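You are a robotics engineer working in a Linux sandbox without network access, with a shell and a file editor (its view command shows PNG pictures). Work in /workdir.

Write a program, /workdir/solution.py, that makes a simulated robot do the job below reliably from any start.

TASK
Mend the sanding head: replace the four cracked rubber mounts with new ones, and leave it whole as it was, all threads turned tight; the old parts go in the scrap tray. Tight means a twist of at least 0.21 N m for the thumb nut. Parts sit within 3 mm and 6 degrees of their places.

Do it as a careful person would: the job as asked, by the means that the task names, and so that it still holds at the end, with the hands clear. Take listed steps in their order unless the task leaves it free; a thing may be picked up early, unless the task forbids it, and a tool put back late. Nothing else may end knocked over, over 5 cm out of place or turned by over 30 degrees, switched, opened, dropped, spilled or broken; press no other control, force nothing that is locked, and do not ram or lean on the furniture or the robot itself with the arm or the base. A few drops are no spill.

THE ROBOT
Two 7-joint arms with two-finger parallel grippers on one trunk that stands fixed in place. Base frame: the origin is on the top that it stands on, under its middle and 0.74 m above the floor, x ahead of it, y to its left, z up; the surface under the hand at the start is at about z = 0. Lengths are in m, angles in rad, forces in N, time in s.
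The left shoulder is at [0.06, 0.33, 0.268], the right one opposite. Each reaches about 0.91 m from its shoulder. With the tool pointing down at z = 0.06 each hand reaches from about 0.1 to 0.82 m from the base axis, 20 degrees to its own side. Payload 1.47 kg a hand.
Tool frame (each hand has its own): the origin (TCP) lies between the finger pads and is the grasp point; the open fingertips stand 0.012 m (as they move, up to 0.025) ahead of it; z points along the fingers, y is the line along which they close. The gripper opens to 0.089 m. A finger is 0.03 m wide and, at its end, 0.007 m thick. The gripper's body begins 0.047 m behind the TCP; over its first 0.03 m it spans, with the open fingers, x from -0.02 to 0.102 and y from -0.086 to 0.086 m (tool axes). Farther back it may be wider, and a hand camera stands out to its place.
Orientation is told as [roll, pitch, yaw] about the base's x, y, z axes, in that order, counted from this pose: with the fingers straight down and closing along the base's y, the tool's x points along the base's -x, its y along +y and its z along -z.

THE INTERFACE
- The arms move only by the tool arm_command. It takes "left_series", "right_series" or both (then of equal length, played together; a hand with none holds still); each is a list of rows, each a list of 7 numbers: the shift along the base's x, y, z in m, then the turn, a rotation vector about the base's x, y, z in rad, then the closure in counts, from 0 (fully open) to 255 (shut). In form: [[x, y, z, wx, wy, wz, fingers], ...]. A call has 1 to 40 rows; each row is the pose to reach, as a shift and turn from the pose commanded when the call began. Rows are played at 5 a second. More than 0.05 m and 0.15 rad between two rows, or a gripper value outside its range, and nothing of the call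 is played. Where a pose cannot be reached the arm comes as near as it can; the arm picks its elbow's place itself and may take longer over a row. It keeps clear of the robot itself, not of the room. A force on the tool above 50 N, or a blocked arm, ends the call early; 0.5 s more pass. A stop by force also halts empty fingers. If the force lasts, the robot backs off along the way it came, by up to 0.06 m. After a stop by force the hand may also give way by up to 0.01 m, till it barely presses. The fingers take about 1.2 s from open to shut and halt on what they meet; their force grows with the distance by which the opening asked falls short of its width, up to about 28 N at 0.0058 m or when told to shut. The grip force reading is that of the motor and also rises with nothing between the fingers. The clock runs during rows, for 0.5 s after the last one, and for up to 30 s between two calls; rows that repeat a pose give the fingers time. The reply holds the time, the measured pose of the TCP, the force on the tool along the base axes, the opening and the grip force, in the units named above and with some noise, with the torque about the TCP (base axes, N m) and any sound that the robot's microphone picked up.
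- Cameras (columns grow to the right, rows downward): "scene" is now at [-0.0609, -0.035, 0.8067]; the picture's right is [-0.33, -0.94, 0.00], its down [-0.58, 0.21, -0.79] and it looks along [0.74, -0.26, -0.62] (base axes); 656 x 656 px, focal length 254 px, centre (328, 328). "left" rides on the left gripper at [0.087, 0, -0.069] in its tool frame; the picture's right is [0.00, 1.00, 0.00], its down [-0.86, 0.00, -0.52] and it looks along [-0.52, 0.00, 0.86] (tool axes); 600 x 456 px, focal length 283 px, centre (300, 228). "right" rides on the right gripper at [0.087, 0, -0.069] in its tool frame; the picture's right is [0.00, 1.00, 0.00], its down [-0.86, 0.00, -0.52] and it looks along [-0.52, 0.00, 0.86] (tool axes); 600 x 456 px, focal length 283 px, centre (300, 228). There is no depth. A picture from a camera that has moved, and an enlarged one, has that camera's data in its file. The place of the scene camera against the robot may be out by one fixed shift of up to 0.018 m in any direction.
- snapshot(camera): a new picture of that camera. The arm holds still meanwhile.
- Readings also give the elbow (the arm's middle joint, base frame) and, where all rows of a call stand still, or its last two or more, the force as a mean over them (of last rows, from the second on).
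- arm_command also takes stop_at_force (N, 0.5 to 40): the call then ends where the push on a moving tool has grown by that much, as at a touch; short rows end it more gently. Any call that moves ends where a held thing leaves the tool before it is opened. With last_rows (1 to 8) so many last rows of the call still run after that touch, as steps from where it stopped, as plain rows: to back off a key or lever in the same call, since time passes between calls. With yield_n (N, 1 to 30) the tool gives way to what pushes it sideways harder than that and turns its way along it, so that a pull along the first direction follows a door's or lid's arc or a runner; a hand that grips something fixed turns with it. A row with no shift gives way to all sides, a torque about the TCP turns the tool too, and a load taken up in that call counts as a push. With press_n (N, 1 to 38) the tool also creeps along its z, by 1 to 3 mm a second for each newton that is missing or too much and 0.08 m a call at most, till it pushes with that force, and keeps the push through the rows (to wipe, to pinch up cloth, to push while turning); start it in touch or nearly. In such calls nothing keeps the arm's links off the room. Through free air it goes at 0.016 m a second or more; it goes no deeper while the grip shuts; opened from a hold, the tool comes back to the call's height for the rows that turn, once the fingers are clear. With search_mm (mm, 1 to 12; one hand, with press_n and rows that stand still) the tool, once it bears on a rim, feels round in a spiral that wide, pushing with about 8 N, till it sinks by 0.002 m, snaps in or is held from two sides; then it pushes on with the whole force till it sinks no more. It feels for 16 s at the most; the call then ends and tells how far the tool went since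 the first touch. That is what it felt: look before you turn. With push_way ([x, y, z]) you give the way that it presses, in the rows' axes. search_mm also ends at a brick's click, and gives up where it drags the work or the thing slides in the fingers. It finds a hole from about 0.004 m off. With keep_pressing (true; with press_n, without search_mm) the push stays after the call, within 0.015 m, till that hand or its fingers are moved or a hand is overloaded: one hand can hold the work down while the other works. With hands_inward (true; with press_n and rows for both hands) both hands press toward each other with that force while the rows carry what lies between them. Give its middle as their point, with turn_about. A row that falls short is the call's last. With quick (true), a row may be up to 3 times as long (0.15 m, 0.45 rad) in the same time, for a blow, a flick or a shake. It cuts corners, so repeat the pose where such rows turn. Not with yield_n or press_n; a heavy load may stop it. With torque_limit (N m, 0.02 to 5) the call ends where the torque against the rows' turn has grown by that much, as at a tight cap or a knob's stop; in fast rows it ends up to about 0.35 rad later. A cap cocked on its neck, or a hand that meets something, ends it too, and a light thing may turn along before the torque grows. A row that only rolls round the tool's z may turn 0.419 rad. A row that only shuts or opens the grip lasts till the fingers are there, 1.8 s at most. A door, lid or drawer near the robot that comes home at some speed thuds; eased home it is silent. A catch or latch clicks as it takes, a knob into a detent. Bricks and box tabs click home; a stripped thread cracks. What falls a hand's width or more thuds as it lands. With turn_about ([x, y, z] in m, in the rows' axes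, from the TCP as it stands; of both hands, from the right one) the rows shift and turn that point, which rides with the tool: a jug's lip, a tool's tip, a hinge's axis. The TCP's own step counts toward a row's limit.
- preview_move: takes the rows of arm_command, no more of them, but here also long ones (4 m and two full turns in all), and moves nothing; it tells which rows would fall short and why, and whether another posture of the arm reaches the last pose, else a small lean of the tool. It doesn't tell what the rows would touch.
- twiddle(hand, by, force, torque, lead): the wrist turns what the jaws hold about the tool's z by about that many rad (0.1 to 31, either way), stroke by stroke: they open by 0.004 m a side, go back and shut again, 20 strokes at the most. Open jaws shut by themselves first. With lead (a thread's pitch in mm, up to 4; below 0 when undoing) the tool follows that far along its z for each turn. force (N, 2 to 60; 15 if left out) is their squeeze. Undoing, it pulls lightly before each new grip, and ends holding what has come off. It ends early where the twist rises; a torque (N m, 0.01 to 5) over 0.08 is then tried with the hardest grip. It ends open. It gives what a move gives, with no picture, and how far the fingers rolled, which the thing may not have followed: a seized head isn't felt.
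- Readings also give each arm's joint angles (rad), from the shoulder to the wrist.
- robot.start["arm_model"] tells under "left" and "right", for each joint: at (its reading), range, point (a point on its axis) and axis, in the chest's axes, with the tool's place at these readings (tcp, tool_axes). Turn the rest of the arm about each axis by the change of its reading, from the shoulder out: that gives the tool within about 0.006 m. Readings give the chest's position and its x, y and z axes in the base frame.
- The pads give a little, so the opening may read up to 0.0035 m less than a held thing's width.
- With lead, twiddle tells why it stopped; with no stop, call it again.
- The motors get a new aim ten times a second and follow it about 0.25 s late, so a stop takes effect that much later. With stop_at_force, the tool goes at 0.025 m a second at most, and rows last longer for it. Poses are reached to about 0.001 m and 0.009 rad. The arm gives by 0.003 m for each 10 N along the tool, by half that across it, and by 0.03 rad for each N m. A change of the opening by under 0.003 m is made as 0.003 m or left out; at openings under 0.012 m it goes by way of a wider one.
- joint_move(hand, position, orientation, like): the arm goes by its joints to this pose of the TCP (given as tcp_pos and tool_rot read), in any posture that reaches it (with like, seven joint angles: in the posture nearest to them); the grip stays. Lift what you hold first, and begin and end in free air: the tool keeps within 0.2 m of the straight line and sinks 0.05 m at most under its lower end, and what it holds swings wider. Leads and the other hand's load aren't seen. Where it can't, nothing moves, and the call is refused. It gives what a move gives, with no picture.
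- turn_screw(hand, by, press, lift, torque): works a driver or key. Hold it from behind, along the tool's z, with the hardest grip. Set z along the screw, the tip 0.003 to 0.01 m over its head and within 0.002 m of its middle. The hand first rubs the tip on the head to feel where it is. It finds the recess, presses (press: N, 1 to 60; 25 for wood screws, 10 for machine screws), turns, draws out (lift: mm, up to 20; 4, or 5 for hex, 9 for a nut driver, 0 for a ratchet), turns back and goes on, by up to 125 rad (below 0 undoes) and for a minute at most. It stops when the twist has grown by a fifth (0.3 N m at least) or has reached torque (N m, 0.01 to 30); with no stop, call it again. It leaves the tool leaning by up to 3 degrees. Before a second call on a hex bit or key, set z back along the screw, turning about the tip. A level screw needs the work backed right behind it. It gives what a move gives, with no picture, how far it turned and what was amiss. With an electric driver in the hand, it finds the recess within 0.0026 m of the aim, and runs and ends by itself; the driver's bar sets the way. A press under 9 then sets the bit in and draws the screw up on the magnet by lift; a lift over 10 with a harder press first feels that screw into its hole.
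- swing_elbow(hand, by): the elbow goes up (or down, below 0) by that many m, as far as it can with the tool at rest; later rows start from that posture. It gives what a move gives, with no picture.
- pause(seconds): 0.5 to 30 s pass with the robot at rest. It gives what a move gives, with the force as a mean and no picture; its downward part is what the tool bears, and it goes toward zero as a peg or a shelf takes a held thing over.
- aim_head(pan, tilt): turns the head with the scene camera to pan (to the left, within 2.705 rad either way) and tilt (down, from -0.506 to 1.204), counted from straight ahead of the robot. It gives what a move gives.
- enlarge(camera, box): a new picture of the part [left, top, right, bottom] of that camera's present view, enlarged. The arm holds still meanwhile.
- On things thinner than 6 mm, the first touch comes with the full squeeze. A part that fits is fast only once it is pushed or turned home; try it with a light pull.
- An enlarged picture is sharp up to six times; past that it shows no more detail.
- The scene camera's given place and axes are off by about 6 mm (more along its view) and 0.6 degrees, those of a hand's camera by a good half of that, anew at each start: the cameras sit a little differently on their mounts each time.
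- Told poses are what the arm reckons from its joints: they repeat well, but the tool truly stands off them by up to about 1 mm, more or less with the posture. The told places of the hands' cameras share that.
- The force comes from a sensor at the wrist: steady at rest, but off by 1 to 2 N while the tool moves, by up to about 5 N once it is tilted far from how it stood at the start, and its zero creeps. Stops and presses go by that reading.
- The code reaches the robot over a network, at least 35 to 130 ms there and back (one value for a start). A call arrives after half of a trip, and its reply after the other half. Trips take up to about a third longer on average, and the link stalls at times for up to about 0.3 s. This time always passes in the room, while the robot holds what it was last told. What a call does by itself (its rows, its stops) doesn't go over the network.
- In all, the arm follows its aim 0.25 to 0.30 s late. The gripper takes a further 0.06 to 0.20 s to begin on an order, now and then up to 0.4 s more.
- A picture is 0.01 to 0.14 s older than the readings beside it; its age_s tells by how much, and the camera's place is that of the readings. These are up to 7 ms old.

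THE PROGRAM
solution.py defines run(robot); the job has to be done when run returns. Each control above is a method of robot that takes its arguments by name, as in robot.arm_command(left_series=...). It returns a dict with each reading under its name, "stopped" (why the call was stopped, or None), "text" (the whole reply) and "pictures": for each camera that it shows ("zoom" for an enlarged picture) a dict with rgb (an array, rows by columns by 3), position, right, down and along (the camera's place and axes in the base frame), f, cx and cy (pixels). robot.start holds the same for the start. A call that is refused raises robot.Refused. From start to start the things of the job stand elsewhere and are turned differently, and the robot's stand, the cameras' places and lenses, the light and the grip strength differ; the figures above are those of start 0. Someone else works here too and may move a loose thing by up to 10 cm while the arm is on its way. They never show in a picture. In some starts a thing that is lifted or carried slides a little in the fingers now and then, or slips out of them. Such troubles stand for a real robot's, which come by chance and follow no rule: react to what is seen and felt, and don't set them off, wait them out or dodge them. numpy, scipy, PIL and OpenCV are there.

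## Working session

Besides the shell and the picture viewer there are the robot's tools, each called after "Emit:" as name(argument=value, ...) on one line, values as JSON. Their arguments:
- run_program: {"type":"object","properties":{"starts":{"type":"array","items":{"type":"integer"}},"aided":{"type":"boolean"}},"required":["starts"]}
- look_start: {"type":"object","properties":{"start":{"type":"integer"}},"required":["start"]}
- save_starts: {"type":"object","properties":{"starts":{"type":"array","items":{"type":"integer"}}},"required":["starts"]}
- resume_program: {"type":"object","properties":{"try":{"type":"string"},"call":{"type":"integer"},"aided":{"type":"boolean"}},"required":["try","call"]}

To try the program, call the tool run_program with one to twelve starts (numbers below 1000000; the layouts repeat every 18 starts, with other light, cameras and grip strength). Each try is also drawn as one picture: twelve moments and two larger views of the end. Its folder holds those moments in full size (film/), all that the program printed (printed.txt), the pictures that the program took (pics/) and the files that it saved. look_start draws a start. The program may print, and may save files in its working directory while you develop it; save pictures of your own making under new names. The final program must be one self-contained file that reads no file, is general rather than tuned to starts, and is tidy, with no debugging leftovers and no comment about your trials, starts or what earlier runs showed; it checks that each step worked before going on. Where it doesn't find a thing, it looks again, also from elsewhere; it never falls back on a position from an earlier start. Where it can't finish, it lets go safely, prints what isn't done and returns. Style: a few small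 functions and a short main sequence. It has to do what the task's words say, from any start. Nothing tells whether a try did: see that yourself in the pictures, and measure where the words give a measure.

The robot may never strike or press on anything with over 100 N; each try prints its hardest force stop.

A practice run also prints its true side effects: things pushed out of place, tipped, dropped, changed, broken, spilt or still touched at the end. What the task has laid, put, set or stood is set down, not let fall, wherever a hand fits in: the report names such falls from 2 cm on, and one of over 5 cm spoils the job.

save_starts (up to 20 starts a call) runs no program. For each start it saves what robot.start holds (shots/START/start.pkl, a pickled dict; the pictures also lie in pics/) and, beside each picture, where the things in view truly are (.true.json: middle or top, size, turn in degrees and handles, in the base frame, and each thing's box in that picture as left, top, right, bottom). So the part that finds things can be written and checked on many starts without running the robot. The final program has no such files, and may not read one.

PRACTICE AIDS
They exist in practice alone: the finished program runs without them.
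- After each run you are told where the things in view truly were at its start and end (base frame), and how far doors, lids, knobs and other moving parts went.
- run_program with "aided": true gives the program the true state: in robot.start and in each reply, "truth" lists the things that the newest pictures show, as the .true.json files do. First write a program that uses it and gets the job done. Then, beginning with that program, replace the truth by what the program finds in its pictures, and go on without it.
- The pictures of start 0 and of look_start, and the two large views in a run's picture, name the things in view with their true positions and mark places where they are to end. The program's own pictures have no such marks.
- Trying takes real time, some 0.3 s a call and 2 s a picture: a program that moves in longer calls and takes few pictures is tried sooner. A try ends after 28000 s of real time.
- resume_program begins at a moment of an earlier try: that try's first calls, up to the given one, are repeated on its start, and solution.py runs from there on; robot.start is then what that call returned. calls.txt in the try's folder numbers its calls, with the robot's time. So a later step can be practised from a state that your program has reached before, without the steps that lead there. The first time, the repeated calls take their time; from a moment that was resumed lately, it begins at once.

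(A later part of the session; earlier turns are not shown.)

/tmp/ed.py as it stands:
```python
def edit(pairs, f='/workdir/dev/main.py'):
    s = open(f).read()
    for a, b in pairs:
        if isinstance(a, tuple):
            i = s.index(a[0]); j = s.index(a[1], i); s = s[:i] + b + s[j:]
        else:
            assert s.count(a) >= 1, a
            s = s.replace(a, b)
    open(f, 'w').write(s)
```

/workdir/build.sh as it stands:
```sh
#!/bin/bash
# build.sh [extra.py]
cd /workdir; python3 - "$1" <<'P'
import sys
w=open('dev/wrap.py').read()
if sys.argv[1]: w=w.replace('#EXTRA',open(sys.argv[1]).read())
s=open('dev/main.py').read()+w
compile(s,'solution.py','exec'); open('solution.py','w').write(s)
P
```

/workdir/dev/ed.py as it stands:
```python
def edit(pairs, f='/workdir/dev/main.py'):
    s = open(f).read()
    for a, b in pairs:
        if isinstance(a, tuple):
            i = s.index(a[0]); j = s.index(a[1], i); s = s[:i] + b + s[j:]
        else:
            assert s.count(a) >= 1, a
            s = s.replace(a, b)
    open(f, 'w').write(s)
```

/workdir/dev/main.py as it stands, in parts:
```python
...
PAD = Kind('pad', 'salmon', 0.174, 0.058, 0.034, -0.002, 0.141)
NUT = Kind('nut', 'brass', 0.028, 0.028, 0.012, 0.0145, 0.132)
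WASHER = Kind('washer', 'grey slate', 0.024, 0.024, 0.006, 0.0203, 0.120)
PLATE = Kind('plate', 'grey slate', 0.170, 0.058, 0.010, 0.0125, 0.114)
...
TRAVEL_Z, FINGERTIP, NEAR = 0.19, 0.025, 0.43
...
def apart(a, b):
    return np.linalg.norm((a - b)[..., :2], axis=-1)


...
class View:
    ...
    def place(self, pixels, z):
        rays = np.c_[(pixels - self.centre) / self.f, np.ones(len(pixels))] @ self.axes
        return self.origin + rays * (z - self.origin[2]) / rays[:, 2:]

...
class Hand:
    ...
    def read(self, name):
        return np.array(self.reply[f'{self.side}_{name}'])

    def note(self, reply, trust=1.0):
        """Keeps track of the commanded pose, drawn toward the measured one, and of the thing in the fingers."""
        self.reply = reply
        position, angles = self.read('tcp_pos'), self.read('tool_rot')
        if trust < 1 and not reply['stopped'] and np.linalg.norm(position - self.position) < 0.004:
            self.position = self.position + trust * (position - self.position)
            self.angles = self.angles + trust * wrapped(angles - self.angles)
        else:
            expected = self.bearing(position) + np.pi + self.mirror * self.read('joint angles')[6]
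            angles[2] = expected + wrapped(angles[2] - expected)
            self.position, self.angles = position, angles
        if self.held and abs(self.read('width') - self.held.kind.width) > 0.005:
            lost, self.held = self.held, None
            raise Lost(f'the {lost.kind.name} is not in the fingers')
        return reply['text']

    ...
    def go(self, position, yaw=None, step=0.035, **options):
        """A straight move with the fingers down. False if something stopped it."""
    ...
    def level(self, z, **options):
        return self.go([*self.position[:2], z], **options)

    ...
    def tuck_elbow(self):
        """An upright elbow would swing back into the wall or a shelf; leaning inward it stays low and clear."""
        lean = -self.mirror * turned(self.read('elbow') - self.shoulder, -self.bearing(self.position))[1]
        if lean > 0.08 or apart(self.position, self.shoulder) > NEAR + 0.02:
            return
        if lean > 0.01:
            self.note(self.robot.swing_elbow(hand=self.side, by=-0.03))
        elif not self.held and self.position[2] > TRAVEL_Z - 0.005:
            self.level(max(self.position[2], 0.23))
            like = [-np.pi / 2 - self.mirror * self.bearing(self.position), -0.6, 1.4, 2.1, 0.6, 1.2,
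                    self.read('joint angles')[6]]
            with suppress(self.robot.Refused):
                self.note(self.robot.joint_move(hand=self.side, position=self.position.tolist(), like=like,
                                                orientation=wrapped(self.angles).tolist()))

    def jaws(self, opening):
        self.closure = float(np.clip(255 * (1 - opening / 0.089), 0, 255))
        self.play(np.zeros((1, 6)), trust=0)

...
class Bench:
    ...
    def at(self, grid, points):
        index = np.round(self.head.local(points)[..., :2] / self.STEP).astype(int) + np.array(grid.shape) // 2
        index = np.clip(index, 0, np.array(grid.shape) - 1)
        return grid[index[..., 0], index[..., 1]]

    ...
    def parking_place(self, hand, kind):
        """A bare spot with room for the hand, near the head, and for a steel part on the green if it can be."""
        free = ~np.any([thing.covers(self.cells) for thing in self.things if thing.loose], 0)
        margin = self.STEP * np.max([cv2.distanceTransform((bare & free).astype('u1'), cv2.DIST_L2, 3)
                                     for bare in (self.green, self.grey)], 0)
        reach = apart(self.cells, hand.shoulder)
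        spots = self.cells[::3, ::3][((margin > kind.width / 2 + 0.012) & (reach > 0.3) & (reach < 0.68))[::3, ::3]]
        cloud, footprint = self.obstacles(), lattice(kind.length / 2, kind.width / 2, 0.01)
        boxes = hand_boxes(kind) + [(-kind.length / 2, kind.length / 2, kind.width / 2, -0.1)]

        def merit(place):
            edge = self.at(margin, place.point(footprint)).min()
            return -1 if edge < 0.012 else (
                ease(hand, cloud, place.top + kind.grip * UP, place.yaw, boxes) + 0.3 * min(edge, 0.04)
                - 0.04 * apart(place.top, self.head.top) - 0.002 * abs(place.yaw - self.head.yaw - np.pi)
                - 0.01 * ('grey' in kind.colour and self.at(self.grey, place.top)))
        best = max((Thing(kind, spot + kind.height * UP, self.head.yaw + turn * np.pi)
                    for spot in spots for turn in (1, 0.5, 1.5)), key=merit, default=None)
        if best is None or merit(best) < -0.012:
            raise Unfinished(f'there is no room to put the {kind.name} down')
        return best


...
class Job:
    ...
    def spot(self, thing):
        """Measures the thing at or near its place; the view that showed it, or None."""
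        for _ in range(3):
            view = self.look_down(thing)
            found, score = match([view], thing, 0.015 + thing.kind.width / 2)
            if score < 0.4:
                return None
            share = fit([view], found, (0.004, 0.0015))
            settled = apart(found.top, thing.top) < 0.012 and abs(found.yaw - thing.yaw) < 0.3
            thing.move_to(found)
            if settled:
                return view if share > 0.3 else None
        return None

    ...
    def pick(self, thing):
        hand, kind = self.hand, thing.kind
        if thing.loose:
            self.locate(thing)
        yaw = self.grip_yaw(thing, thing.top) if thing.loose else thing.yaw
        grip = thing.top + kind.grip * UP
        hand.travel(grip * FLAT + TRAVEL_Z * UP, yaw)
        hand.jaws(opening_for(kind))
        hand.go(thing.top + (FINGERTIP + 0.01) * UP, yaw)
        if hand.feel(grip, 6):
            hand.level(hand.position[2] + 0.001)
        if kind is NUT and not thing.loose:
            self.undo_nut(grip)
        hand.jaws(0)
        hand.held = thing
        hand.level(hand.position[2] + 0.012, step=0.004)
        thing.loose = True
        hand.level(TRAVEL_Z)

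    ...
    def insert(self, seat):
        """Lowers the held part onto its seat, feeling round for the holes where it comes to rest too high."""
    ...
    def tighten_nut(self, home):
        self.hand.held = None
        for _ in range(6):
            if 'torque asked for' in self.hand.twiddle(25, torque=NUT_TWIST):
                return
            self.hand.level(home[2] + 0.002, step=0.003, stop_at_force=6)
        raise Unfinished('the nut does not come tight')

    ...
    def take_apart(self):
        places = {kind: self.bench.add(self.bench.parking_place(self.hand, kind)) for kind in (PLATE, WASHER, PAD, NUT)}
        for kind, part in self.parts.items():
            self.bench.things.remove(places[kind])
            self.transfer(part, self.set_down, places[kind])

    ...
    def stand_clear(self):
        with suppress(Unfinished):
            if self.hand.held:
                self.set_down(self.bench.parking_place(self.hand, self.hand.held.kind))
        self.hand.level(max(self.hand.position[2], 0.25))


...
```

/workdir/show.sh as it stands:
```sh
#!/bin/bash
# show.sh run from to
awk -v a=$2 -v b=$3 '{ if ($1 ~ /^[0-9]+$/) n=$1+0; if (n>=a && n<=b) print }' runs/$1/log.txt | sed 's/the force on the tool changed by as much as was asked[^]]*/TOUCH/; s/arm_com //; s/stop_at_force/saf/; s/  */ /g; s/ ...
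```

```bash
cd /workdir; cp dev/main.py dev/main_v2.py; python3 - <<'P'
import sys; sys.path.insert(0,'dev')
from ed import edit
edit([
("        if self.held and abs(self.read('width') - self.held.kind.width) > 0.005:\n",
 "        if self.held and ('left the tool' in reply['text'] or not 0.75 < self.read('width') / self.held.kind.width < 1.15):\n"),
(("        elif not self.held and self.position[2] > TRAVEL_Z - 0.005:", "            like = "),
 "        elif self.position[2] > TRAVEL_Z - 0.005:\n            self.go(self.shoulder + [NEAR + 0.02, 0, 0.23])\n"),
("(reach > 0.3) & (reach < 0.68))[::3, ::3]]", "(reach > 0.26) & (reach < 0.68)\n                                      & (apart(np.linspace(self.head.top, self.cells, 12), self.idle_hand).min(0) > 0.22))[::3, ::3]]"),
("                - 0.01 * ('grey' in kind.colour and self.at(self.grey, place.top)))", "                - 0.01 * (kind is not PAD and self.at(self.grey, place.top)))"),
("for kind in (PLATE, WASHER, PAD, NUT)}", "for kind in (PLATE, WASHER, NUT, PAD)}"),
("        hand.jaws(0)\n        hand.held = thing\n        hand.level(hand.position[2] + 0.012", "        hand.held = thing\n        hand.jaws(0)\n        hand.level(hand.position[2] + 0.012"),
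("                return view if share > 0.3 else None", "                return view if share > 0.3 or score > 0.8 else None"),
("        self.hand.level(max(self.hand.position[2], 0.25))", "        self.hand.held = None\n        self.hand.level(max(self.hand.position[2], 0.25))"),
])
P
./build.sh
```

```text
(no output)
```

Emit:
run_program(starts=[18,20,22,23,27,29,30,31,32,34,36,37], aided=true)

```text
start 18: the program ran to its end; ended at 956 s after 361 calls; force stops 0; side effects: none; picture: runs/018_start18/film.png
truly, at the start (base frame, m): new rubber mount middle [0.39, -0.343, 0.028], turned -35.0 degrees; new rubber mount middle [0.416, -0.307, 0.028], turned -35.0 degrees; new rubber mount middle [0.442, -0.27, 0.028], turned -35.0 degrees; new rubber mount middle [0.469, -0.233, 0.028], turned -35.0 degrees; pad plate middle [0.506, -0.414, 0.109], turned -45.0 degrees; sanding pad middle [0.506, -0.414, 0.124], turned -45.0 degrees; cracked rubber mount middle [0.449, -0.383, 0.092], turned -45.0 degrees; cracked rubber mount middle [0.474, -0.357, 0.092], turned -45.0 degrees; cracked rubber mount middle [0.537, -0.47, 0.092], turned -45.0 degrees; scrap tray top [0.667, -0.493, 0.004], turned 127.0 degrees; spares block middle [0.413, -0.277, 0.008], turned -35.0 degrees; leaflet middle [0.743, -0.223, 0.133], turned -38.0 degrees; scrap tray middle [0.667, -0.493, 0.015], turned 127.0 degrees; walnut panel middle [0.696, -0.682, 0.047], turned -45.0 degrees
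truly, at the end (base frame, m): new rubber mount middle [0.536, -0.471, 0.092], turned 59.0 degrees; new rubber mount middle [0.474, -0.357, 0.092], turned -76.0 degrees; new rubber mount middle [0.562, -0.445, 0.092], turned -45.0 degrees; new rubber mount middle [0.449, -0.383, 0.092], turned -89.0 degrees; pad plate middle [0.505, -0.414, 0.109], turned -45.0 degrees; sanding pad middle [0.505, -0.414, 0.124], turned -45.0 degrees; cracked rubber mount middle [0.679, -0.458, 0.022], turned -45.0 degrees; cracked rubber mount middle [0.631, -0.494, 0.022], turned 30.0 degrees; scrap tray top [0.667, -0.493, 0.004], turned 127.0 degrees; spares block middle [0.413, -0.277, 0.008], turned -35.0 degrees; scrap tray middle [0.667, -0.493, 0.015], turned 127.0 degrees; leaflet middle [0.743, -0.223, 0.133], turned -38.0 degrees; walnut panel middle [0.732, -0.647, 0.047], turned -45.0 degrees; walnut panel middle [0.696, -0.682, 0.047], turned -45.0 degrees; walnut panel middle [0.803, -0.576, 0.047], turned -45.0 degrees; panel rack middle [0.75, -0.629, 0.012], turned -45.0 degrees

start 20: the program ran to its end; ended at 1110 s after 366 calls; force stops 0; side effects: none; picture: runs/018_start20/film.png
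truly, at the start (base frame, m): new rubber mount middle [0.54, 0.275, 0.028], turned 61.0 degrees; new rubber mount middle [0.501, 0.297, 0.028], turned 61.0 degrees; new rubber mount middle [0.462, 0.319, 0.028], turned 61.0 degrees; new rubber mount middle [0.422, 0.341, 0.028], turned 61.0 degrees; pad plate middle [0.484, 0.435, 0.109], turned 45.0 degrees; sanding pad middle [0.484, 0.435, 0.124], turned 45.0 degrees; cracked rubber mount middle [0.453, 0.378, 0.092], turned 45.0 degrees; cracked rubber mount middle [0.428, 0.404, 0.092], turned 45.0 degrees; cracked rubber mount middle [0.515, 0.492, 0.092], turned 45.0 degrees; scrap tray top [0.588, 0.56, 0.004], turned -82.0 degrees; leaflet middle [0.287, 0.706, 0.133], turned 38.0 degrees; leaflet middle [-0.006, 0.459, 0.811], turned 45.0 degrees
truly, at the end (base frame, m): sanding pad middle [0.484, 0.435, 0.124], turned 45.0 degrees; spares block middle [0.472, 0.291, 0.008], turned 61.0 degrees; scrap tray middle [0.588, 0.56, 0.015], turned -82.0 degrees; leaflet middle [0.287, 0.706, 0.133], turned 38.0 degrees; walnut panel middle [0.682, 0.697, 0.047], turned 45.0 degrees; walnut panel middle [0.647, 0.732, 0.047], turned 45.0 degrees; panel rack middle [0.7, 0.679, 0.012], turned 45.0 degrees

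start 22: the program ran to its end; ended at 1005 s after 382 calls; force stops 0; side effects: none; picture: runs/018_start22/film.png
truly, at the start (base frame, m): new rubber mount middle [0.274, -0.42, 0.028], turned -47.0 degrees; new rubber mount middle [0.307, -0.389, 0.028], turned -47.0 degrees; new rubber mount middle [0.339, -0.359, 0.028], turned -47.0 degrees; new rubber mount middle [0.372, -0.328, 0.028], turned -47.0 degrees; pad plate middle [0.506, -0.414, 0.109], turned -45.0 degrees; sanding pad middle [0.506, -0.414, 0.124], turned -45.0 degrees; cracked rubber mount middle [0.449, -0.383, 0.092], turned -45.0 degrees; cracked rubber mount middle [0.474, -0.357, 0.092], turned -45.0 degrees; cracked rubber mount middle [0.537, -0.47, 0.092], turned -45.0 degrees; cracked rubber mount middle [0.562, -0.445, 0.092], turned -45.0 degrees; scrap tray top [0.61, -0.56, 0.004], turned -40.0 degrees; leaflet middle [0.757, -0.207, 0.133], turned -49.0 degrees; spares block middle [0.309, -0.359, 0.008], turned -47.0 degrees; scrap tray middle [0.61, -0.56, 0.015], turned -40.0 degrees
truly, at the end (base frame, m): new rubber mount middle [0.474, -0.357, 0.092], turned -43.0 degrees; new rubber mount middle [0.562, -0.445, 0.092], turned -44.0 degrees; new rubber mount middle [0.536, -0.47, 0.092], turned 46.0 degrees; pad plate middle [0.505, -0.413, 0.109], turned -45.0 degrees; thick washer middle [0.506, -0.414, 0.117], turned -45.0 degrees; thumb nut middle [0.506, -0.414, 0.126], turned -63.0 degrees; sanding pad middle [0.505, -0.413, 0.124], turned -45.0 degrees; cracked rubber mount middle [0.613, -0.522, 0.022], turned 46.0 degrees; cracked rubber mount middle [0.574, -0.568, 0.022], turned 120.0 degrees; cracked rubber mount middle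 [0.643, -0.548, 0.022], turned -165.0 degrees; cracked rubber mount middle [0.605, -0.594, 0.022], turned 135.0 degrees; scrap tray top [0.61, -0.56, 0.004], turned -40.0 degrees; spares block middle [0.309, -0.36, 0.008], turned -47.0 degrees; scrap tray middle [0.61, -0.56, 0.015], turned -40.0 degrees; leaflet middle [0.757, -0.207, 0.133], turned -49.0 degrees; walnut panel middle [0.732, -0.647, 0.047], turned -45.0 degrees

start 23: the program ran to its end; ended at 1022 s after 360 calls; force stops 0; side effects: none; picture: runs/018_start23/film.png
truly, at the start (base frame, m): new rubber mount middle [0.351, -0.393, 0.028], turned -40.0 degrees; new rubber mount middle [0.38, -0.359, 0.028], turned -40.0 degrees; new rubber mount middle [0.409, -0.325, 0.028], turned -40.0 degrees; new rubber mount middle [0.438, -0.291, 0.028], turned -40.0 degrees; pad plate middle [0.506, -0.414, 0.109], turned -45.0 degrees; sanding pad middle [0.506, -0.414, 0.124], turned -45.0 degrees; scrap tray top [0.617, -0.55, 0.004], turned -52.0 degrees; leaflet middle [0.705, -0.258, 0.133], turned -47.0 degrees; spares block middle [0.379, -0.329, 0.008], turned -40.0 degrees
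truly, at the end (base frame, m): new rubber mount middle [0.475, -0.357, 0.092], turned -135.0 degrees; new rubber mount middle [0.537, -0.471, 0.092], turned 45.0 degrees; pad plate middle [0.506, -0.414, 0.109], turned -45.0 degrees; sanding pad middle [0.506, -0.414, 0.124], turned -45.0 degrees; cracked rubber mount middle [0.602, -0.587, 0.022], turned 135.0 degrees; cracked rubber mount middle [0.577, -0.556, 0.022], turned 75.0 degrees; scrap tray top [0.617, -0.55, 0.004], turned -52.0 degrees; spares block middle [0.379, -0.329, 0.008], turned -40.0 degrees; leaflet middle [0.705, -0.258, 0.133], turned -47.0 degrees; scrap tray middle [0.617, -0.55, 0.015], turned -52.0 degrees; walnut panel middle [0.732, -0.647, 0.047], turned -45.0 degrees; walnut panel middle [0.696, -0.682, 0.047], turned -45.0 degrees; panel rack middle [0.75, -0.629, 0.012], turned -45.0 degrees; cross bar middle [0.659, -0.734, 0.015], turned -45.0 degrees

start 27: the program ran to its end; ended at 523 s after 69 calls; force stops 0; side effects: none; picture: runs/018_start27/film.png
truly, at the start (base frame, m): new rubber mount middle [0.494, 0.241, 0.028], turned 46.0 degrees; new rubber mount middle [0.462, 0.273, 0.028], turned 46.0 degrees; new rubber mount middle [0.429, 0.304, 0.028], turned 46.0 degrees; new rubber mount middle [0.397, 0.335, 0.028], turned 46.0 degrees; pad plate middle [0.484, 0.435, 0.109], turned 45.0 degrees; sanding pad middle [0.484, 0.435, 0.124], turned 45.0 degrees; cracked rubber mount middle [0.453, 0.378, 0.092], turned 45.0 degrees; cracked rubber mount middle [0.428, 0.404, 0.092], turned 45.0 degrees; scrap tray top [0.589, 0.58, 0.004], turned 54.0 degrees; spares block middle [0.431, 0.274, 0.008], turned 46.0 degrees; leaflet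 middle [0.333, 0.609, 0.133], turned 42.0 degrees
truly, at the end (base frame, m): new rubber mount middle [0.494, 0.241, 0.028], turned 46.0 degrees; new rubber mount middle [0.462, 0.273, 0.028], turned 46.0 degrees; new rubber mount middle [0.429, 0.304, 0.028], turned 46.0 degrees; new rubber mount middle [0.397, 0.335, 0.028], turned 46.0 degrees; pad plate middle [0.484, 0.435, 0.109], turned 45.0 degrees; thick washer middle [0.484, 0.435, 0.117], turned 45.0 degrees; thumb nut middle [0.484, 0.435, 0.133], turned -63.0 degrees; sanding pad middle [0.335, 0.061, 0.017], turned 45.0 degrees; cracked rubber mount middle [0.453, 0.378, 0.092], turned 45.0 degrees; cracked rubber mount middle [0.428, 0.404, 0.092], turned 45.0 degrees; cracked rubber mount middle [0.541, 0.466, 0.092], turned 45.0 degrees; cracked rubber mount middle [0.515, 0.492, 0.092], turned 45.0 degrees; scrap tray top [0.589, 0.58, 0.004], turned 54.0 degrees; leaflet middle [0.333, 0.609, 0.133], turned 42.0 degrees; spares block middle [0.431, 0.274, 0.008], turned 46.0 degrees; scrap tray middle [0.589, 0.58, 0.015], turned 54.0 degrees
Stopped: the nut does not come off. Not done: take apart, scrap old mounts, fit new mounts, put together

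start 29: the program ran to its end; ended at 64 s after 48 calls; force stops 0; side effects: none; picture: runs/018_start29/film.png
truly, at the start (base frame, m): new rubber mount middle [0.353, -0.331, 0.028], turned -45.0 degrees; new rubber mount middle [0.385, -0.299, 0.028], turned -45.0 degrees; new rubber mount middle [0.416, -0.267, 0.028], turned -45.0 degrees; new rubber mount middle [0.448, -0.236, 0.028], turned -45.0 degrees; pad plate middle [0.506, -0.414, 0.109], turned -45.0 degrees; sanding pad middle [0.506, -0.414, 0.124], turned -45.0 degrees; cracked rubber mount middle [0.449, -0.383, 0.092], turned -45.0 degrees; cracked rubber mount middle [0.474, -0.357, 0.092], turned -45.0 degrees; cracked rubber mount middle [0.562, -0.445, 0.092], turned -45.0 degrees; scrap tray top [0.593, -0.554, 0.004], turned 147.0 degrees; spares block middle [0.386, -0.269, 0.008], turned -45.0 degrees; leaflet middle [0.693, -0.246, 0.133], turned -46.0 degrees; scrap tray middle [0.593, -0.554, 0.015], turned 147.0 degrees
truly, at the end (base frame, m): new rubber mount middle [0.353, -0.331, 0.028], turned -45.0 degrees; new rubber mount middle [0.385, -0.299, 0.028], turned -45.0 degrees; new rubber mount middle [0.416, -0.267, 0.028], turned -45.0 degrees; new rubber mount middle [0.448, -0.236, 0.028], turned -45.0 degrees; pad plate middle [0.506, -0.414, 0.109], turned -45.0 degrees; sanding pad middle [0.506, -0.414, 0.124], turned -45.0 degrees; cracked rubber mount middle [0.449, -0.383, 0.092], turned -45.0 degrees; cracked rubber mount middle [0.474, -0.357, 0.092], turned -45.0 degrees; cracked rubber mount middle [0.562, -0.445, 0.092], turned -45.0 degrees; spares block middle [0.386, -0.269, 0.008], turned -45.0 degrees; leaflet middle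 [0.693, -0.246, 0.133], turned -46.0 degrees; scrap tray middle [0.593, -0.554, 0.015], turned 147.0 degrees
truly, parts that move: light switch rocker turns from -7 (shut) to 7 (open) degrees: 7 at the start, 7 to 7 on the way, 7 at the end
Stopped: there is no room to put the pad down. Not done: take apart, scrap old mounts, fit new mounts, put together

start 30: the program ran to its end; ended at 314 s after 92 calls; force stops 0; side effects: platen washer is still touched; pressed on leaflet ledge with the arm or base; picture: runs/018_start30/film.png
truly, at the start (base frame, m): new rubber mount middle [0.477, 0.208, 0.028], turned 36.0 degrees; new rubber mount middle [0.45, 0.244, 0.028], turned 36.0 degrees; new rubber mount middle [0.424, 0.28, 0.028], turned 36.0 degrees; new rubber mount middle [0.397, 0.317, 0.028], turned 36.0 degrees; pad plate middle [0.484, 0.435, 0.109], turned 45.0 degrees; sanding pad middle [0.484, 0.435, 0.124], turned 45.0 degrees; cracked rubber mount middle [0.453, 0.378, 0.092], turned 45.0 degrees; cracked rubber mount middle [0.428, 0.404, 0.092], turned 45.0 degrees; cracked rubber mount middle [0.541, 0.466, 0.092], turned 45.0 degrees; scrap tray top [0.639, 0.505, 0.004], turned 32.0 degrees; spares block middle [0.421, 0.25, 0.008], turned 36.0 degrees
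truly, at the end (base frame, m): new rubber mount middle [0.477, 0.208, 0.028], turned 36.0 degrees; new rubber mount middle [0.45, 0.244, 0.028], turned 36.0 degrees; new rubber mount middle [0.424, 0.28, 0.028], turned 36.0 degrees; new rubber mount middle [0.397, 0.317, 0.028], turned 36.0 degrees; pad plate middle [0.484, 0.435, 0.109], turned 45.0 degrees; thick washer middle [0.413, 0.379, 0.219], turned 89.0 degrees; thumb nut middle [0.505, 0.612, 0.006], turned 44.0 degrees; sanding pad middle [0.314, 0.166, 0.017], turned -45.0 degrees; cracked rubber mount middle [0.453, 0.378, 0.092], turned 45.0 degrees; cracked rubber mount middle [0.428, 0.404, 0.092], turned 45.0 degrees; cracked rubber mount middle [0.541, 0.466, 0.092], turned 45.0 degrees; cracked rubber mount middle [0.515, 0.492, 0.092], turned 45.0 degrees; scrap tray top [0.639, 0.505, 0.004], turned 32.0 degrees; spares block middle [0.421, 0.25, 0.008], turned 36.0 degrees; scrap tray middle [0.639, 0.505, 0.015], turned 32.0 degrees; leaflet middle [0.295, 0.709, 0.133], turned 42.0 degrees
Stopped: the arm is blocked or out of reach. Not done: take apart, scrap old mounts, fit new mounts, put together

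start 31: the program ran to its end; ended at 59 s after 43 calls; force stops 0; side effects: none; picture: runs/018_start31/film.png
truly, at the start (base frame, m): new rubber mount middle [0.331, -0.321, 0.028], turned -50.0 degrees; new rubber mount middle [0.366, -0.292, 0.028], turned -50.0 degrees; new rubber mount middle [0.4, -0.263, 0.028], turned -50.0 degrees; new rubber mount middle [0.434, -0.233, 0.028], turned -50.0 degrees; pad plate middle [0.47, -0.378, 0.109], turned -45.0 degrees; sanding pad middle [0.47, -0.378, 0.124], turned -45.0 degrees; cracked rubber mount middle [0.414, -0.347, 0.092], turned -45.0 degrees; cracked rubber mount middle [0.439, -0.322, 0.092], turned -45.0 degrees; cracked rubber mount middle [0.501, -0.435, 0.092], turned -45.0 degrees; cracked rubber mount middle [0.527, -0.409, 0.092], turned -45.0 degrees; scrap tray top [0.569, -0.496, 0.004], turned 114.0 degrees; leaflet middle [0.683, -0.211, 0.133], turned -56.0 degrees; spares block middle [0.37, -0.262, 0.008], turned -50.0 degrees; scrap tray middle [0.569, -0.496, 0.015], turned 114.0 degrees
truly, at the end (base frame, m): new rubber mount middle [0.331, -0.321, 0.028], turned -50.0 degrees; new rubber mount middle [0.366, -0.292, 0.028], turned -50.0 degrees; new rubber mount middle [0.4, -0.263, 0.028], turned -50.0 degrees; new rubber mount middle [0.434, -0.233, 0.028], turned -50.0 degrees; pad plate middle [0.47, -0.378, 0.109], turned -45.0 degrees; sanding pad middle [0.47, -0.378, 0.124], turned -45.0 degrees; cracked rubber mount middle [0.414, -0.347, 0.092], turned -45.0 degrees; cracked rubber mount middle [0.439, -0.322, 0.092], turned -45.0 degrees; cracked rubber mount middle [0.527, -0.409, 0.092], turned -45.0 degrees; spares block middle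 [0.37, -0.262, 0.008], turned -50.0 degrees; leaflet middle [0.683, -0.211, 0.133], turned -56.0 degrees; scrap tray middle [0.569, -0.496, 0.015], turned 114.0 degrees
Stopped: there is no room to put the pad down. Not done: take apart, scrap old mounts, fit new mounts, put together

start 32: the program ran to its end; ended at 941 s after 378 calls; force stops 0; side effects: none; picture: runs/018_start32/film.png
truly, at the start (base frame, m): new rubber mount middle [0.503, 0.212, 0.028], turned 36.0 degrees; new rubber mount middle [0.476, 0.248, 0.028], turned 36.0 degrees; new rubber mount middle [0.449, 0.284, 0.028], turned 36.0 degrees; new rubber mount middle [0.423, 0.32, 0.028], turned 36.0 degrees; pad plate middle [0.484, 0.435, 0.109], turned 45.0 degrees; sanding pad middle [0.484, 0.435, 0.124], turned 45.0 degrees; cracked rubber mount middle [0.453, 0.378, 0.092], turned 45.0 degrees; cracked rubber mount middle [0.428, 0.404, 0.092], turned 45.0 degrees; cracked rubber mount middle [0.541, 0.466, 0.092], turned 45.0 degrees; cracked rubber mount middle [0.515, 0.492, 0.092], turned 45.0 degrees; scrap tray top [0.627, 0.558, 0.004], turned 46.0 degrees; leaflet middle [0.336, 0.638, 0.133], turned 48.0 degrees; light switch rocker middle [0.294, 0.908, 0.453], turned to 7.0 degrees (shut -7.0, open 7.0); spares block middle [0.447, 0.254, 0.008], turned 36.0 degrees
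truly, at the end (base frame, m): sanding pad middle [0.484, 0.434, 0.124], turned 45.0 degrees; spares block middle [0.447, 0.254, 0.008], turned 36.0 degrees; leaflet middle [0.336, 0.638, 0.133], turned 48.0 degrees; scrap tray middle [0.627, 0.558, 0.015], turned 46.0 degrees; walnut panel middle [0.682, 0.697, 0.047], turned 45.0 degrees; walnut panel middle [0.647, 0.732, 0.047], turned 45.0 degrees; panel rack middle [0.7, 0.679, 0.012], turned 45.0 degrees; cross bar middle [0.805, 0.588, 0.015], turned 45.0 degrees
truly, parts that move: light switch rocker turns from -7 (shut) to 7 (open) degrees: 7 at the start, 7 to 7 on the way, 7 at the end

start 34: the program ran to its end; ended at 56 s after 43 calls; force stops 0; side effects: none; picture: runs/018_start34/film.png
truly, at the start (base frame, m): new rubber mount middle [0.359, -0.329, 0.028], turned -65.0 degrees; new rubber mount middle [0.4, -0.31, 0.028], turned -65.0 degrees; new rubber mount middle [0.441, -0.291, 0.028], turned -65.0 degrees; new rubber mount middle [0.481, -0.272, 0.028], turned -65.0 degrees; pad plate middle [0.506, -0.414, 0.109], turned -45.0 degrees; sanding pad middle [0.506, -0.414, 0.124], turned -45.0 degrees; cracked rubber mount middle [0.449, -0.383, 0.092], turned -45.0 degrees; cracked rubber mount middle [0.474, -0.357, 0.092], turned -45.0 degrees; cracked rubber mount middle [0.537, -0.47, 0.092], turned -45.0 degrees; scrap tray top [0.58, -0.565, 0.004], turned -63.0 degrees; leaflet middle [0.693, -0.237, 0.133], turned -39.0 degrees; spares block middle [0.412, -0.282, 0.008], turned -65.0 degrees; scrap tray middle [0.58, -0.565, 0.015], turned -63.0 degrees
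truly, at the end (base frame, m): new rubber mount middle [0.359, -0.329, 0.028], turned -65.0 degrees; new rubber mount middle [0.4, -0.31, 0.028], turned -65.0 degrees; new rubber mount middle [0.441, -0.291, 0.028], turned -65.0 degrees; new rubber mount middle [0.481, -0.272, 0.028], turned -65.0 degrees; pad plate middle [0.506, -0.414, 0.109], turned -45.0 degrees; sanding pad middle [0.506, -0.414, 0.124], turned -45.0 degrees; cracked rubber mount middle [0.474, -0.357, 0.092], turned -45.0 degrees; scrap tray top [0.58, -0.565, 0.004], turned -63.0 degrees; spares block middle [0.412, -0.282, 0.008], turned -65.0 degrees; leaflet middle [0.693, -0.237, 0.133], turned -39.0 degrees; scrap tray middle [0.58, -0.565, 0.015], turned -63.0 degrees
Stopped: there is no room to put the pad down. Not done: take apart, scrap old mounts, fit new mounts, put together

start 36: the program ran to its end; ended at 939 s after 355 calls; force stops 0; side effects: none; picture: runs/018_start36/film.png
truly, at the start (base frame, m): new rubber mount middle [0.39, -0.343, 0.028], turned -35.0 degrees; new rubber mount middle [0.416, -0.307, 0.028], turned -35.0 degrees; new rubber mount middle [0.442, -0.27, 0.028], turned -35.0 degrees; new rubber mount middle [0.469, -0.233, 0.028], turned -35.0 degrees; pad plate middle [0.506, -0.414, 0.109], turned -45.0 degrees; sanding pad middle [0.506, -0.414, 0.124], turned -45.0 degrees; cracked rubber mount middle [0.449, -0.383, 0.092], turned -45.0 degrees; cracked rubber mount middle [0.474, -0.357, 0.092], turned -45.0 degrees; scrap tray top [0.667, -0.493, 0.004], turned 127.0 degrees; spares block middle [0.413, -0.277, 0.008], turned -35.0 degrees; leaflet middle [0.743, -0.223, 0.133], turned -38.0 degrees
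truly, at the end (base frame, m): new rubber mount middle [0.537, -0.471, 0.092], turned 59.0 degrees; new rubber mount middle [0.475, -0.357, 0.092], turned -74.0 degrees; new rubber mount middle [0.562, -0.445, 0.092], turned -47.0 degrees; new rubber mount middle [0.449, -0.382, 0.092], turned -76.0 degrees; pad plate middle [0.506, -0.414, 0.109], turned -45.0 degrees; sanding pad middle [0.506, -0.414, 0.124], turned -45.0 degrees; cracked rubber mount middle [0.679, -0.459, 0.022], turned -45.0 degrees; cracked rubber mount middle [0.631, -0.495, 0.022], turned 30.0 degrees; cracked rubber mount middle [0.703, -0.491, 0.022], turned -45.0 degrees; scrap tray top [0.667, -0.493, 0.004], turned 127.0 degrees; spares block middle [0.413, -0.277, 0.008], turned -35.0 degrees; scrap tray middle [0.667, -0.493, 0.015], turned 127.0 degrees; leaflet middle [0.743, -0.223, 0.133], turned -38.0 degrees; walnut panel middle [0.732, -0.647, 0.047], turned -45.0 degrees; walnut panel middle [0.696, -0.682, 0.047], turned -45.0 degrees; walnut panel middle [0.803, -0.576, 0.047], turned -45.0 degrees

start 37: the program ran to its end; ended at 1054 s after 357 calls; force stops 0; side effects: none; picture: runs/018_start37/film.png
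truly, at the start (base frame, m): new rubber mount middle [0.467, 0.289, 0.028], turned 52.0 degrees; new rubber mount middle [0.432, 0.317, 0.028], turned 52.0 degrees; new rubber mount middle [0.396, 0.345, 0.028], turned 52.0 degrees; new rubber mount middle [0.361, 0.372, 0.028], turned 52.0 degrees; pad plate middle [0.484, 0.435, 0.109], turned 45.0 degrees; sanding pad middle [0.484, 0.435, 0.124], turned 45.0 degrees; cracked rubber mount middle [0.453, 0.378, 0.092], turned 45.0 degrees; cracked rubber mount middle [0.428, 0.404, 0.092], turned 45.0 degrees; cracked rubber mount middle [0.541, 0.466, 0.092], turned 45.0 degrees; cracked rubber mount middle [0.515, 0.492, 0.092], turned 45.0 degrees; scrap tray top [0.656, 0.525, 0.004], turned 38.0 degrees; leaflet middle [0.371, 0.578, 0.133], turned 46.0 degrees; leaflet middle [-0.006, 0.459, 0.811], turned 45.0 degrees
truly, at the end (base frame, m): pad plate middle [0.485, 0.435, 0.109], turned 45.0 degrees; sanding pad middle [0.485, 0.435, 0.124], turned 45.0 degrees; leaflet middle [0.371, 0.578, 0.133], turned 46.0 degrees; spares block middle [0.401, 0.315, 0.008], turned 52.0 degrees; scrap tray middle [0.656, 0.525, 0.015], turned 38.0 degrees; walnut panel middle [0.682, 0.697, 0.047], turned 45.0 degrees; walnut panel middle [0.647, 0.732, 0.047], turned 45.0 degrees; panel rack middle [0.7, 0.679, 0.012], turned 45.0 degrees
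```

```bash
cd /workdir; python3 ev.py 018 8 | cut -c1-170; ./show.sh 018_start27 55 69 260 | grep -v "^ T" | sed 's/q=\[[^]]*\]//'; ./show.sh 018_start30 56 92 200 | grep -v "^ T" | sed 's/F=\[[^]]*\]//; s/r=\[[^]]*\]//' | cut -c1-170
```

```text
== 018_start18 END calls 361 real 1011 t=955.6 searches 6 homes 8 err mean 0.9
    273 spot plate score 0.80 share 0.54 err [ 0.3 -0.8] yaw 0.2 tilt 0 moved 0.3
    353 release pad dz 2.7
== 018_start20 END calls 366 real 1123 t=1109.9 searches 2 homes 8 err mean 0.5
    72 release nut dz 4.8
== 018_start22 END calls 382 real 1100 t=1004.4 searches 6 homes 8 err mean 1.7
    35 spot tray score 0.91 share 1.00 err [0.1 1.5] yaw -0.3 tilt 0 moved 28.9
    177 spot new mount score 0.66 share 1.00 err [0.8 1.9] yaw 0.0 tilt 0 moved 0.8
    223 spot block score 0.91 share 0.82 err [0.5 2.5] yaw 0.3 tilt 0 moved 0.2
    252 spot block score 0.92 share 0.52 err [0.5 2.7] yaw 0.4 tilt 0 moved 0.2
    283 RAISE Lost the plate is not in the fingers in pick
    284 SEARCH plate
    292 spot plate score 0.88 share 0.53 err [ 2.9 -0.4] yaw -0.2 tilt 0 moved 2.8
== 018_start23 END calls 360 real 1099 t=1021.8 searches 5 homes 8 err mean 1.7
    35 spot tray score 0.88 share 0.48 err [-1.9  3.3] yaw 0.4 tilt 0 moved 33.7
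    111 spot tray score 0.89 share 0.48 err [-3.1 -3.1] yaw 0.4 tilt 0 moved 6.5
    128 spot tray score 0.87 share 0.48 err [-3.3 -2.8] yaw 0.5 tilt 0 moved 0.3
    145 spot tray score 0.86 share 0.48 err [-3.4 -2.8] yaw 0.4 tilt 0 moved 0.1
    162 spot tray score 0.83 share 0.48 err [-3.2 -2.9] yaw 0.4 tilt 0 moved 0.2
== 018_start27 END calls 69 real 562 t=523.0 searches 0 homes 0 err mean 0.4
    38 spot tray score 0.94 share 1.00 err [0.1 0.1] yaw 0.1 tilt 0 moved 27.3
    67 RAISE Unfinished the nut does not come off in pick
    67 PRINT Stopped: the nut does not come off. Not done: take apart, scrap old mounts, fit new mounts, put together
== 018_start29 END calls 48 real 79 t=63.6 searches 0 homes 0 err mean 0.6
    46 RAISE Unfinished there is no room to put the pad down in parking_place
    46 PRINT Stopped: there is no room to put the pad down. Not done: take apart, scrap old mounts, fit new mounts, put together
== 018_start30 END calls 89 real 426 t=313.7 searches 0 homes 0 err mean 1.0
    36 spot tray score 0.94 share 1.00 err [-0.2  1.2] yaw 0.1 tilt 0 moved 26.9
    82 REFUSED joint_move it found no way there; nothing moved
    84 REFUSED joint_move it found no way there; nothing moved
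    85 [set_down washer] w=0.0239 the left upper arm leant on something, up to 129 N; stopped in row 8 (left hand): the arm was blocked; the commanded pose is now the mea
    85 RAISE Unfinished the arm is blocked or out of reach in set_down
    85 PRINT Stopped: the arm is blocked or out of reach. Not done: take apart, scrap old mounts, fit new mounts, put together
    86 [set_down washer] w=0.0239 the left upper arm leant on something, up to 107 N; stopped in row 2 (left hand): the arm was blocked; the commanded pose is now the mea
== 018_start31 END calls 43 real 67 t=58.8 searches 0 homes 0 err mean 0.9
    35 spot tray score 0.96 share 1.00 err [0.1 1.3] yaw 0.1 tilt 0 moved 28.2
    41 RAISE Unfinished there is no room to put the pad down in parking_place
    41 PRINT Stopped: there is no room to put the pad down. Not done: take apart, scrap old mounts, fit new mounts, put together
== 018_start32 END calls 378 real 950 t=941.0 searches 2 homes 8 err mean 0.8
    280 RAISE Lost the plate is not in the fingers in pick
    281 SEARCH plate
    288 spot plate score 0.87 share 0.50 err [ 0.3 -0.1] yaw -0.5 tilt 0 moved 1.5
    288 FOUND plate [0.6133 0.3779 0.01  ] err [ 0.3 -0.1] yaw -0.5 tilt 0
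    291 spot plate score 0.91 share 0.47 err [ 0.3 -0.4] yaw -0.4 tilt 0 moved 0.3
== 018_start34 END calls 43 real 73 t=55.8 searches 0 homes 0 err mean 0.6
    41 RAISE Unfinished there is no room to put the pad down in parking_place
    41 PRINT Stopped: there is no room to put the pad down. Not done: take apart, scrap old mounts, fit new mounts, put together
== 018_start36 END calls 355 real 994 t=938.4 searches 3 homes 8 err mean 0.6
== 018_start37 END calls 355 real 1159 t=1053.8 searches 1 homes 8 err mean 0.5
    70 release nut dz 4.9
    81 REFUSED joint_move it found no way there; nothing moved
    95 REFUSED joint_move it found no way there; nothing moved
 55 t=80.0 p=[0.3348 0.0604 0.0622] r=[ 0.007 -0.005 -2.354] F=[ 0. -0.3 0.1] w=0.0723  
pick nut
 56 t=81.4 p=[0.3349 0.0605 0.1907] r=[ 0.01 0.005 -2.356] F=[ 0.1 -0.1 0.1] w=0.0723  
 57 t=84.4 p=[0.4846 0.4352 0.1896] r=[ 0. 0. -2.358] F=[ 0.2 -0.1 0. ] w=0.0723  
 58 t=85.7 p=[0.4847 0.4349 0.1893] r=[ 0. 0.002 -2.365] F=[ 0. -0.4 -0.2] w=0.0423  
 59 t=86.5 p=[0.4841 0.4339 0.1671] r=[ 0. 0. -2.363] F=[0. 0.1 0. ] w=0.0423  
 60 t=88.5 p=[0.4838 0.4347 0.1462] r=[ 0. 0. -2.365] F=[0. 0.1 0. ] w=0.0423  {'saf': 6} 
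 61 swing_e t=89.6 p=[0.484 0.4349 0.1463] r=[ 0. 0.002 -2.365] F=[ 0.1 0.1 -0.1] w=0.0423  {'by': -0.03} 
 62 twiddle t=164.9 p=[0.4847 0.4351 0.1497] r=[-0.002 -0.009 0.623] F=[ 0. -0.2 -0.1] w=0.042  {'by': -25, 'lead': -1.25} ['fingers rolled: -15.551', 'strokes: 7']
 63 twiddle t=238.0 p=[0.4842 0.4349 0.1526] r=[ 0.005 0.007 -0.262] F=[ 0.2 -0.2 -0.2] w=0.042  {'by': -25, 'lead': -1.25} ['fingers rolled: -14.853', 'strokes: 6']
 64 twiddle t=307.9 p=[0.4846 0.4346 0.1547] r=[-0.01 -0.003 -3.014] F=[ 0.3 -0.2 -0.1] w=0.0423  {'by': -25, 'lead': -1.25} ['fingers rolled: -10.873', 'strokes: 6']
 65 twiddle t=381.8 p=[0.4846 0.4346 0.1572] r=[ 0.011 0.003 -0.262] F=[ 0.3 -0.1 -0.3] w=0.0411  {'by': -25, 'lead': -1.25} ['fingers rolled: -15.376', 'strokes: 7']
 66 twiddle t=450.4 p=[0.485 0.4345 0.1595] r=[ 0.009 0.009 -0.277] F=[ 0.1 0.1 -0.1] w=0.0411  {'by': -25, 'lead': -1.25} ['fingers rolled: -12.584', 'strokes: 6']
 67 twiddle t=521.8 p=[0.4845 0.4344 0.1602] r=[ 0.002 -0.017 2.121] F=[ 0. -0.1 -0.2] w=0.0408  {'by': -25, 'lead': -1.25} ['fingers rolled: -5.568', 'strokes: 7']
RAISE Unfinished the nut does not come off in pick
PRINT Stopped: the nut does not come off. Not done: take apart, scrap old mounts, fit new mounts, put together
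 68 t=523.0 p=[0.4842 0.4345 0.2498] r=[-0.004 0. 2.123] F=[ 0.2 0.1 -0.5] w=0.0408  
 69 snapshot
END calls 69 real 562
 56 t=81.4 p=[0.3147 0.1666 0.1901]   w=0.0724 q=[-0.56 -0.99 0.94 2.59 0.76 1.36 -0.9 ] 
 57 t=84.6 p=[0.4846 0.4362 0.1902]   w=0.0724 q=[-1.83 -0.65 1.39 2.18 0.7 1.2 0. ] 
 58 t=86.0 p=[0.4846 0.4359 0.1901]   w=0.0424 q=[-1.83 -0.65 1.39 2.18 0.7 1.2 0. ] 
 59 t=86.8 p=[0.4846 0.4356 0.167 ]   w=0.0424 q=[-1.86 -0.64 1.46 2.21 0.72 1.14 -0. ] 
 60 t=88.7 p=[0.4847 0.4354 0.1466]   w=0.0424 q=[-1.9 -0.64 1.52 2.24 0.74 1.09 -0.01] {'saf': 6} 
 61 twiddle t=154.5 p=[0.4839 0.4352 0.151 ]   w=0.042 q=[-1.91 -0.87 1.45 2.22 0.93 1.24 2.83] {'by': -25, 'lead': -1.25} ['fingers rolled: -15.533', 'strokes
 62 twiddle t=229.4 p=[0.4846 0.4351 0.1536]   w=0.042 q=[-0.71 -0. 0.47 2.27 -0. 0.88 2.54] {'by': -25, 'lead': -1.25} ['fingers rolled: -14.731', 'strokes: 6']
 63 twiddle t=274.2 p=[0.4846 0.4359 0.1606]   w=0.0279 q=[-0.38 -0.02 0.13 2.26 0.01 0.9 2.7 ] {'by': -25, 'lead': -1.25} ['fingers rolled: -9.599', 'strokes:
 64 t=275.0 p=[0.4846 0.4359 0.1606]   w=0.0279 q=[-0.38 -0.02 0.13 2.26 0.01 0.9 2.7 ] 
 65 t=276.4 p=[0.4842 0.4355 0.173 ]   w=0.0279 q=[-0.38 -0.04 0.13 2.26 0.01 0.92 2.7 ] 
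 66 t=277.2 p=[0.4837 0.4353 0.19 ]   w=0.0279 q=[-0.37 -0.07 0.13 2.23 0.01 0.97 2.7 ] 
set_down nut
 67 t=278.6 p=[0.5102 0.3298 0.2303]   w=0.0279 q=[-0.26 -0.06 0.25 2.1 0.02 1.1 2.94] 
 68 joint_m t=280.8 p=[0.5101 0.3303 0.2298]   w=0.0279 q=[-1.52 -0.46 1.36 2.09 0.48 1.2 2.57] 
 69 t=284.5 p=[0.5056 0.6115 0.1907]   w=0.0279 q=[-1.61 0.54 1.24 1.85 -0.56 1.17 0.61] 
 70 t=286.1 p=[0.5053 0.6114 0.0664]   w=0.0279 q=[-1.48 0.72 1.04 1.96 -0.78 0.94 0.74] 
 71 t=289.7 p=[0.5051 0.6129 0.0277]   w=0.0279 q=[-1.43 0.78 0.95 1.96 -0.84 0.87 0.77] {'saf': 4} ["TOUCH]
release nut dz 1.2
 72 t=290.8 p=[0.5056 0.6119 0.0276]   w=0.042 q=[-1.42 0.78 0.95 1.96 -0.84 0.87 0.77] 
 73 t=292.0 p=[0.5051 0.6118 0.0576]   w=0.042 q=[-1.46 0.72 1. 1.96 -0.78 0.91 0.74] 
pick washer
 74 t=293.4 p=[0.5052 0.6126 0.1896]   w=0.042 q=[-1.61 0.54 1.24 1.84 -0.56 1.17 0.61] 
 75 t=295.2 p=[0.4844 0.435 0.1898]   w=0.042 q=[-1.95 0.34 1.79 2.21 -0.39 1.04 0.84] 
 76 t=296.1 p=[0.4846 0.4351 0.1896]   w=0.038 q=[-1.94 0.34 1.78 2.21 -0.38 1.04 0.84] 
 77 t=296.9 p=[0.4846 0.4351 0.1552]   w=0.038 q=[-1.81 0.3 1.62 2.26 -0.37 0.94 0.83] 
 78 t=298.5 p=[0.4844 0.4348 0.1402]   w=0.038 q=[-1.74 0.29 1.54 2.28 -0.38 0.89 0.83] {'saf': 6} 
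 79 t=299.9 p=[0.4844 0.4349 0.1401]   w=0.0239 q=[-1.74 0.29 1.54 2.28 -0.38 0.89 0.83] 
 80 t=301.3 p=[0.4851 0.4351 0.1526]   w=0.0239 q=[-1.8 0.29 1.61 2.26 -0.37 0.92 0.82] 
 81 t=302.2 p=[0.4848 0.4358 0.1899]   w=0.0239 q=[-1.96 0.33 1.79 2.21 -0.38 1.03 0.83] 
set_down washer
 82 t=303.6 p=[0.5102 0.3297 0.2296]   w=0.0239 q=[-1.81 0.22 1.89 2.1 -0.23 1.12 0.97] 
REFUSED joint_move it found no way there; nothing moved
 83 t=304.4 p=[0.486 0.3403 0.2243]   w=0.0239 q=[-1.93 0.36 2.01 2.19 -0.36 1.13 1.05] 
 84 t=305.2 p=[0.5103 0.3306 0.2303]   w=0.0239 q=[-1.8 0.23 1.87 2.1 -0.25 1.13 0.98] 
REFUSED joint_move it found no way there; nothing moved
 85 t=308.9 p=[0.4133 0.3771 0.2109]   w=0.0239 q=[-2.32 0.57 2.3 2.44 -0.46 1.15 1.81] ['the left upper arm leant on something, up to 129 N', 'the arm was blo
RAISE Unfinished the arm is blocked or out of reach in set_down
PRINT Stopped: the arm is blocked or out of reach. Not done: take apart, scrap old mounts, fit new mounts, put together
park washer [-0.13 0.11] 270 r 0.27
set_down washer
 86 t=310.1 p=[0.4152 0.377 0.2116]   w=0.0239 q=[-2.32 0.57 2.29 2.43 -0.46 1.15 1.81] ['the left upper arm leant on something, up to 107 N', 'the arm was blocke
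REFUSED joint_move it found no way there; nothing moved
 87 t=312.1 p=[0.4146 0.3795 0.212 ]   w=0.0239 q=[-2.32 0.57 2.3 2.43 -0.46 1.15 1.81] ['the left upper arm leant on something, up to 133 N', 'the arm was blo
RAISE Unfinished the arm is blocked or out of reach in set_down
 88 t=313.7 p=[0.4134 0.378 0.2423]   w=0.0239 q=[-2.31 0.58 2.35 2.35 -0.45 1.27 1.83] ['the left upper arm leant on something, up to 210 N', 'the arm was blo
 89 snapshot
END calls 89 real 426
```

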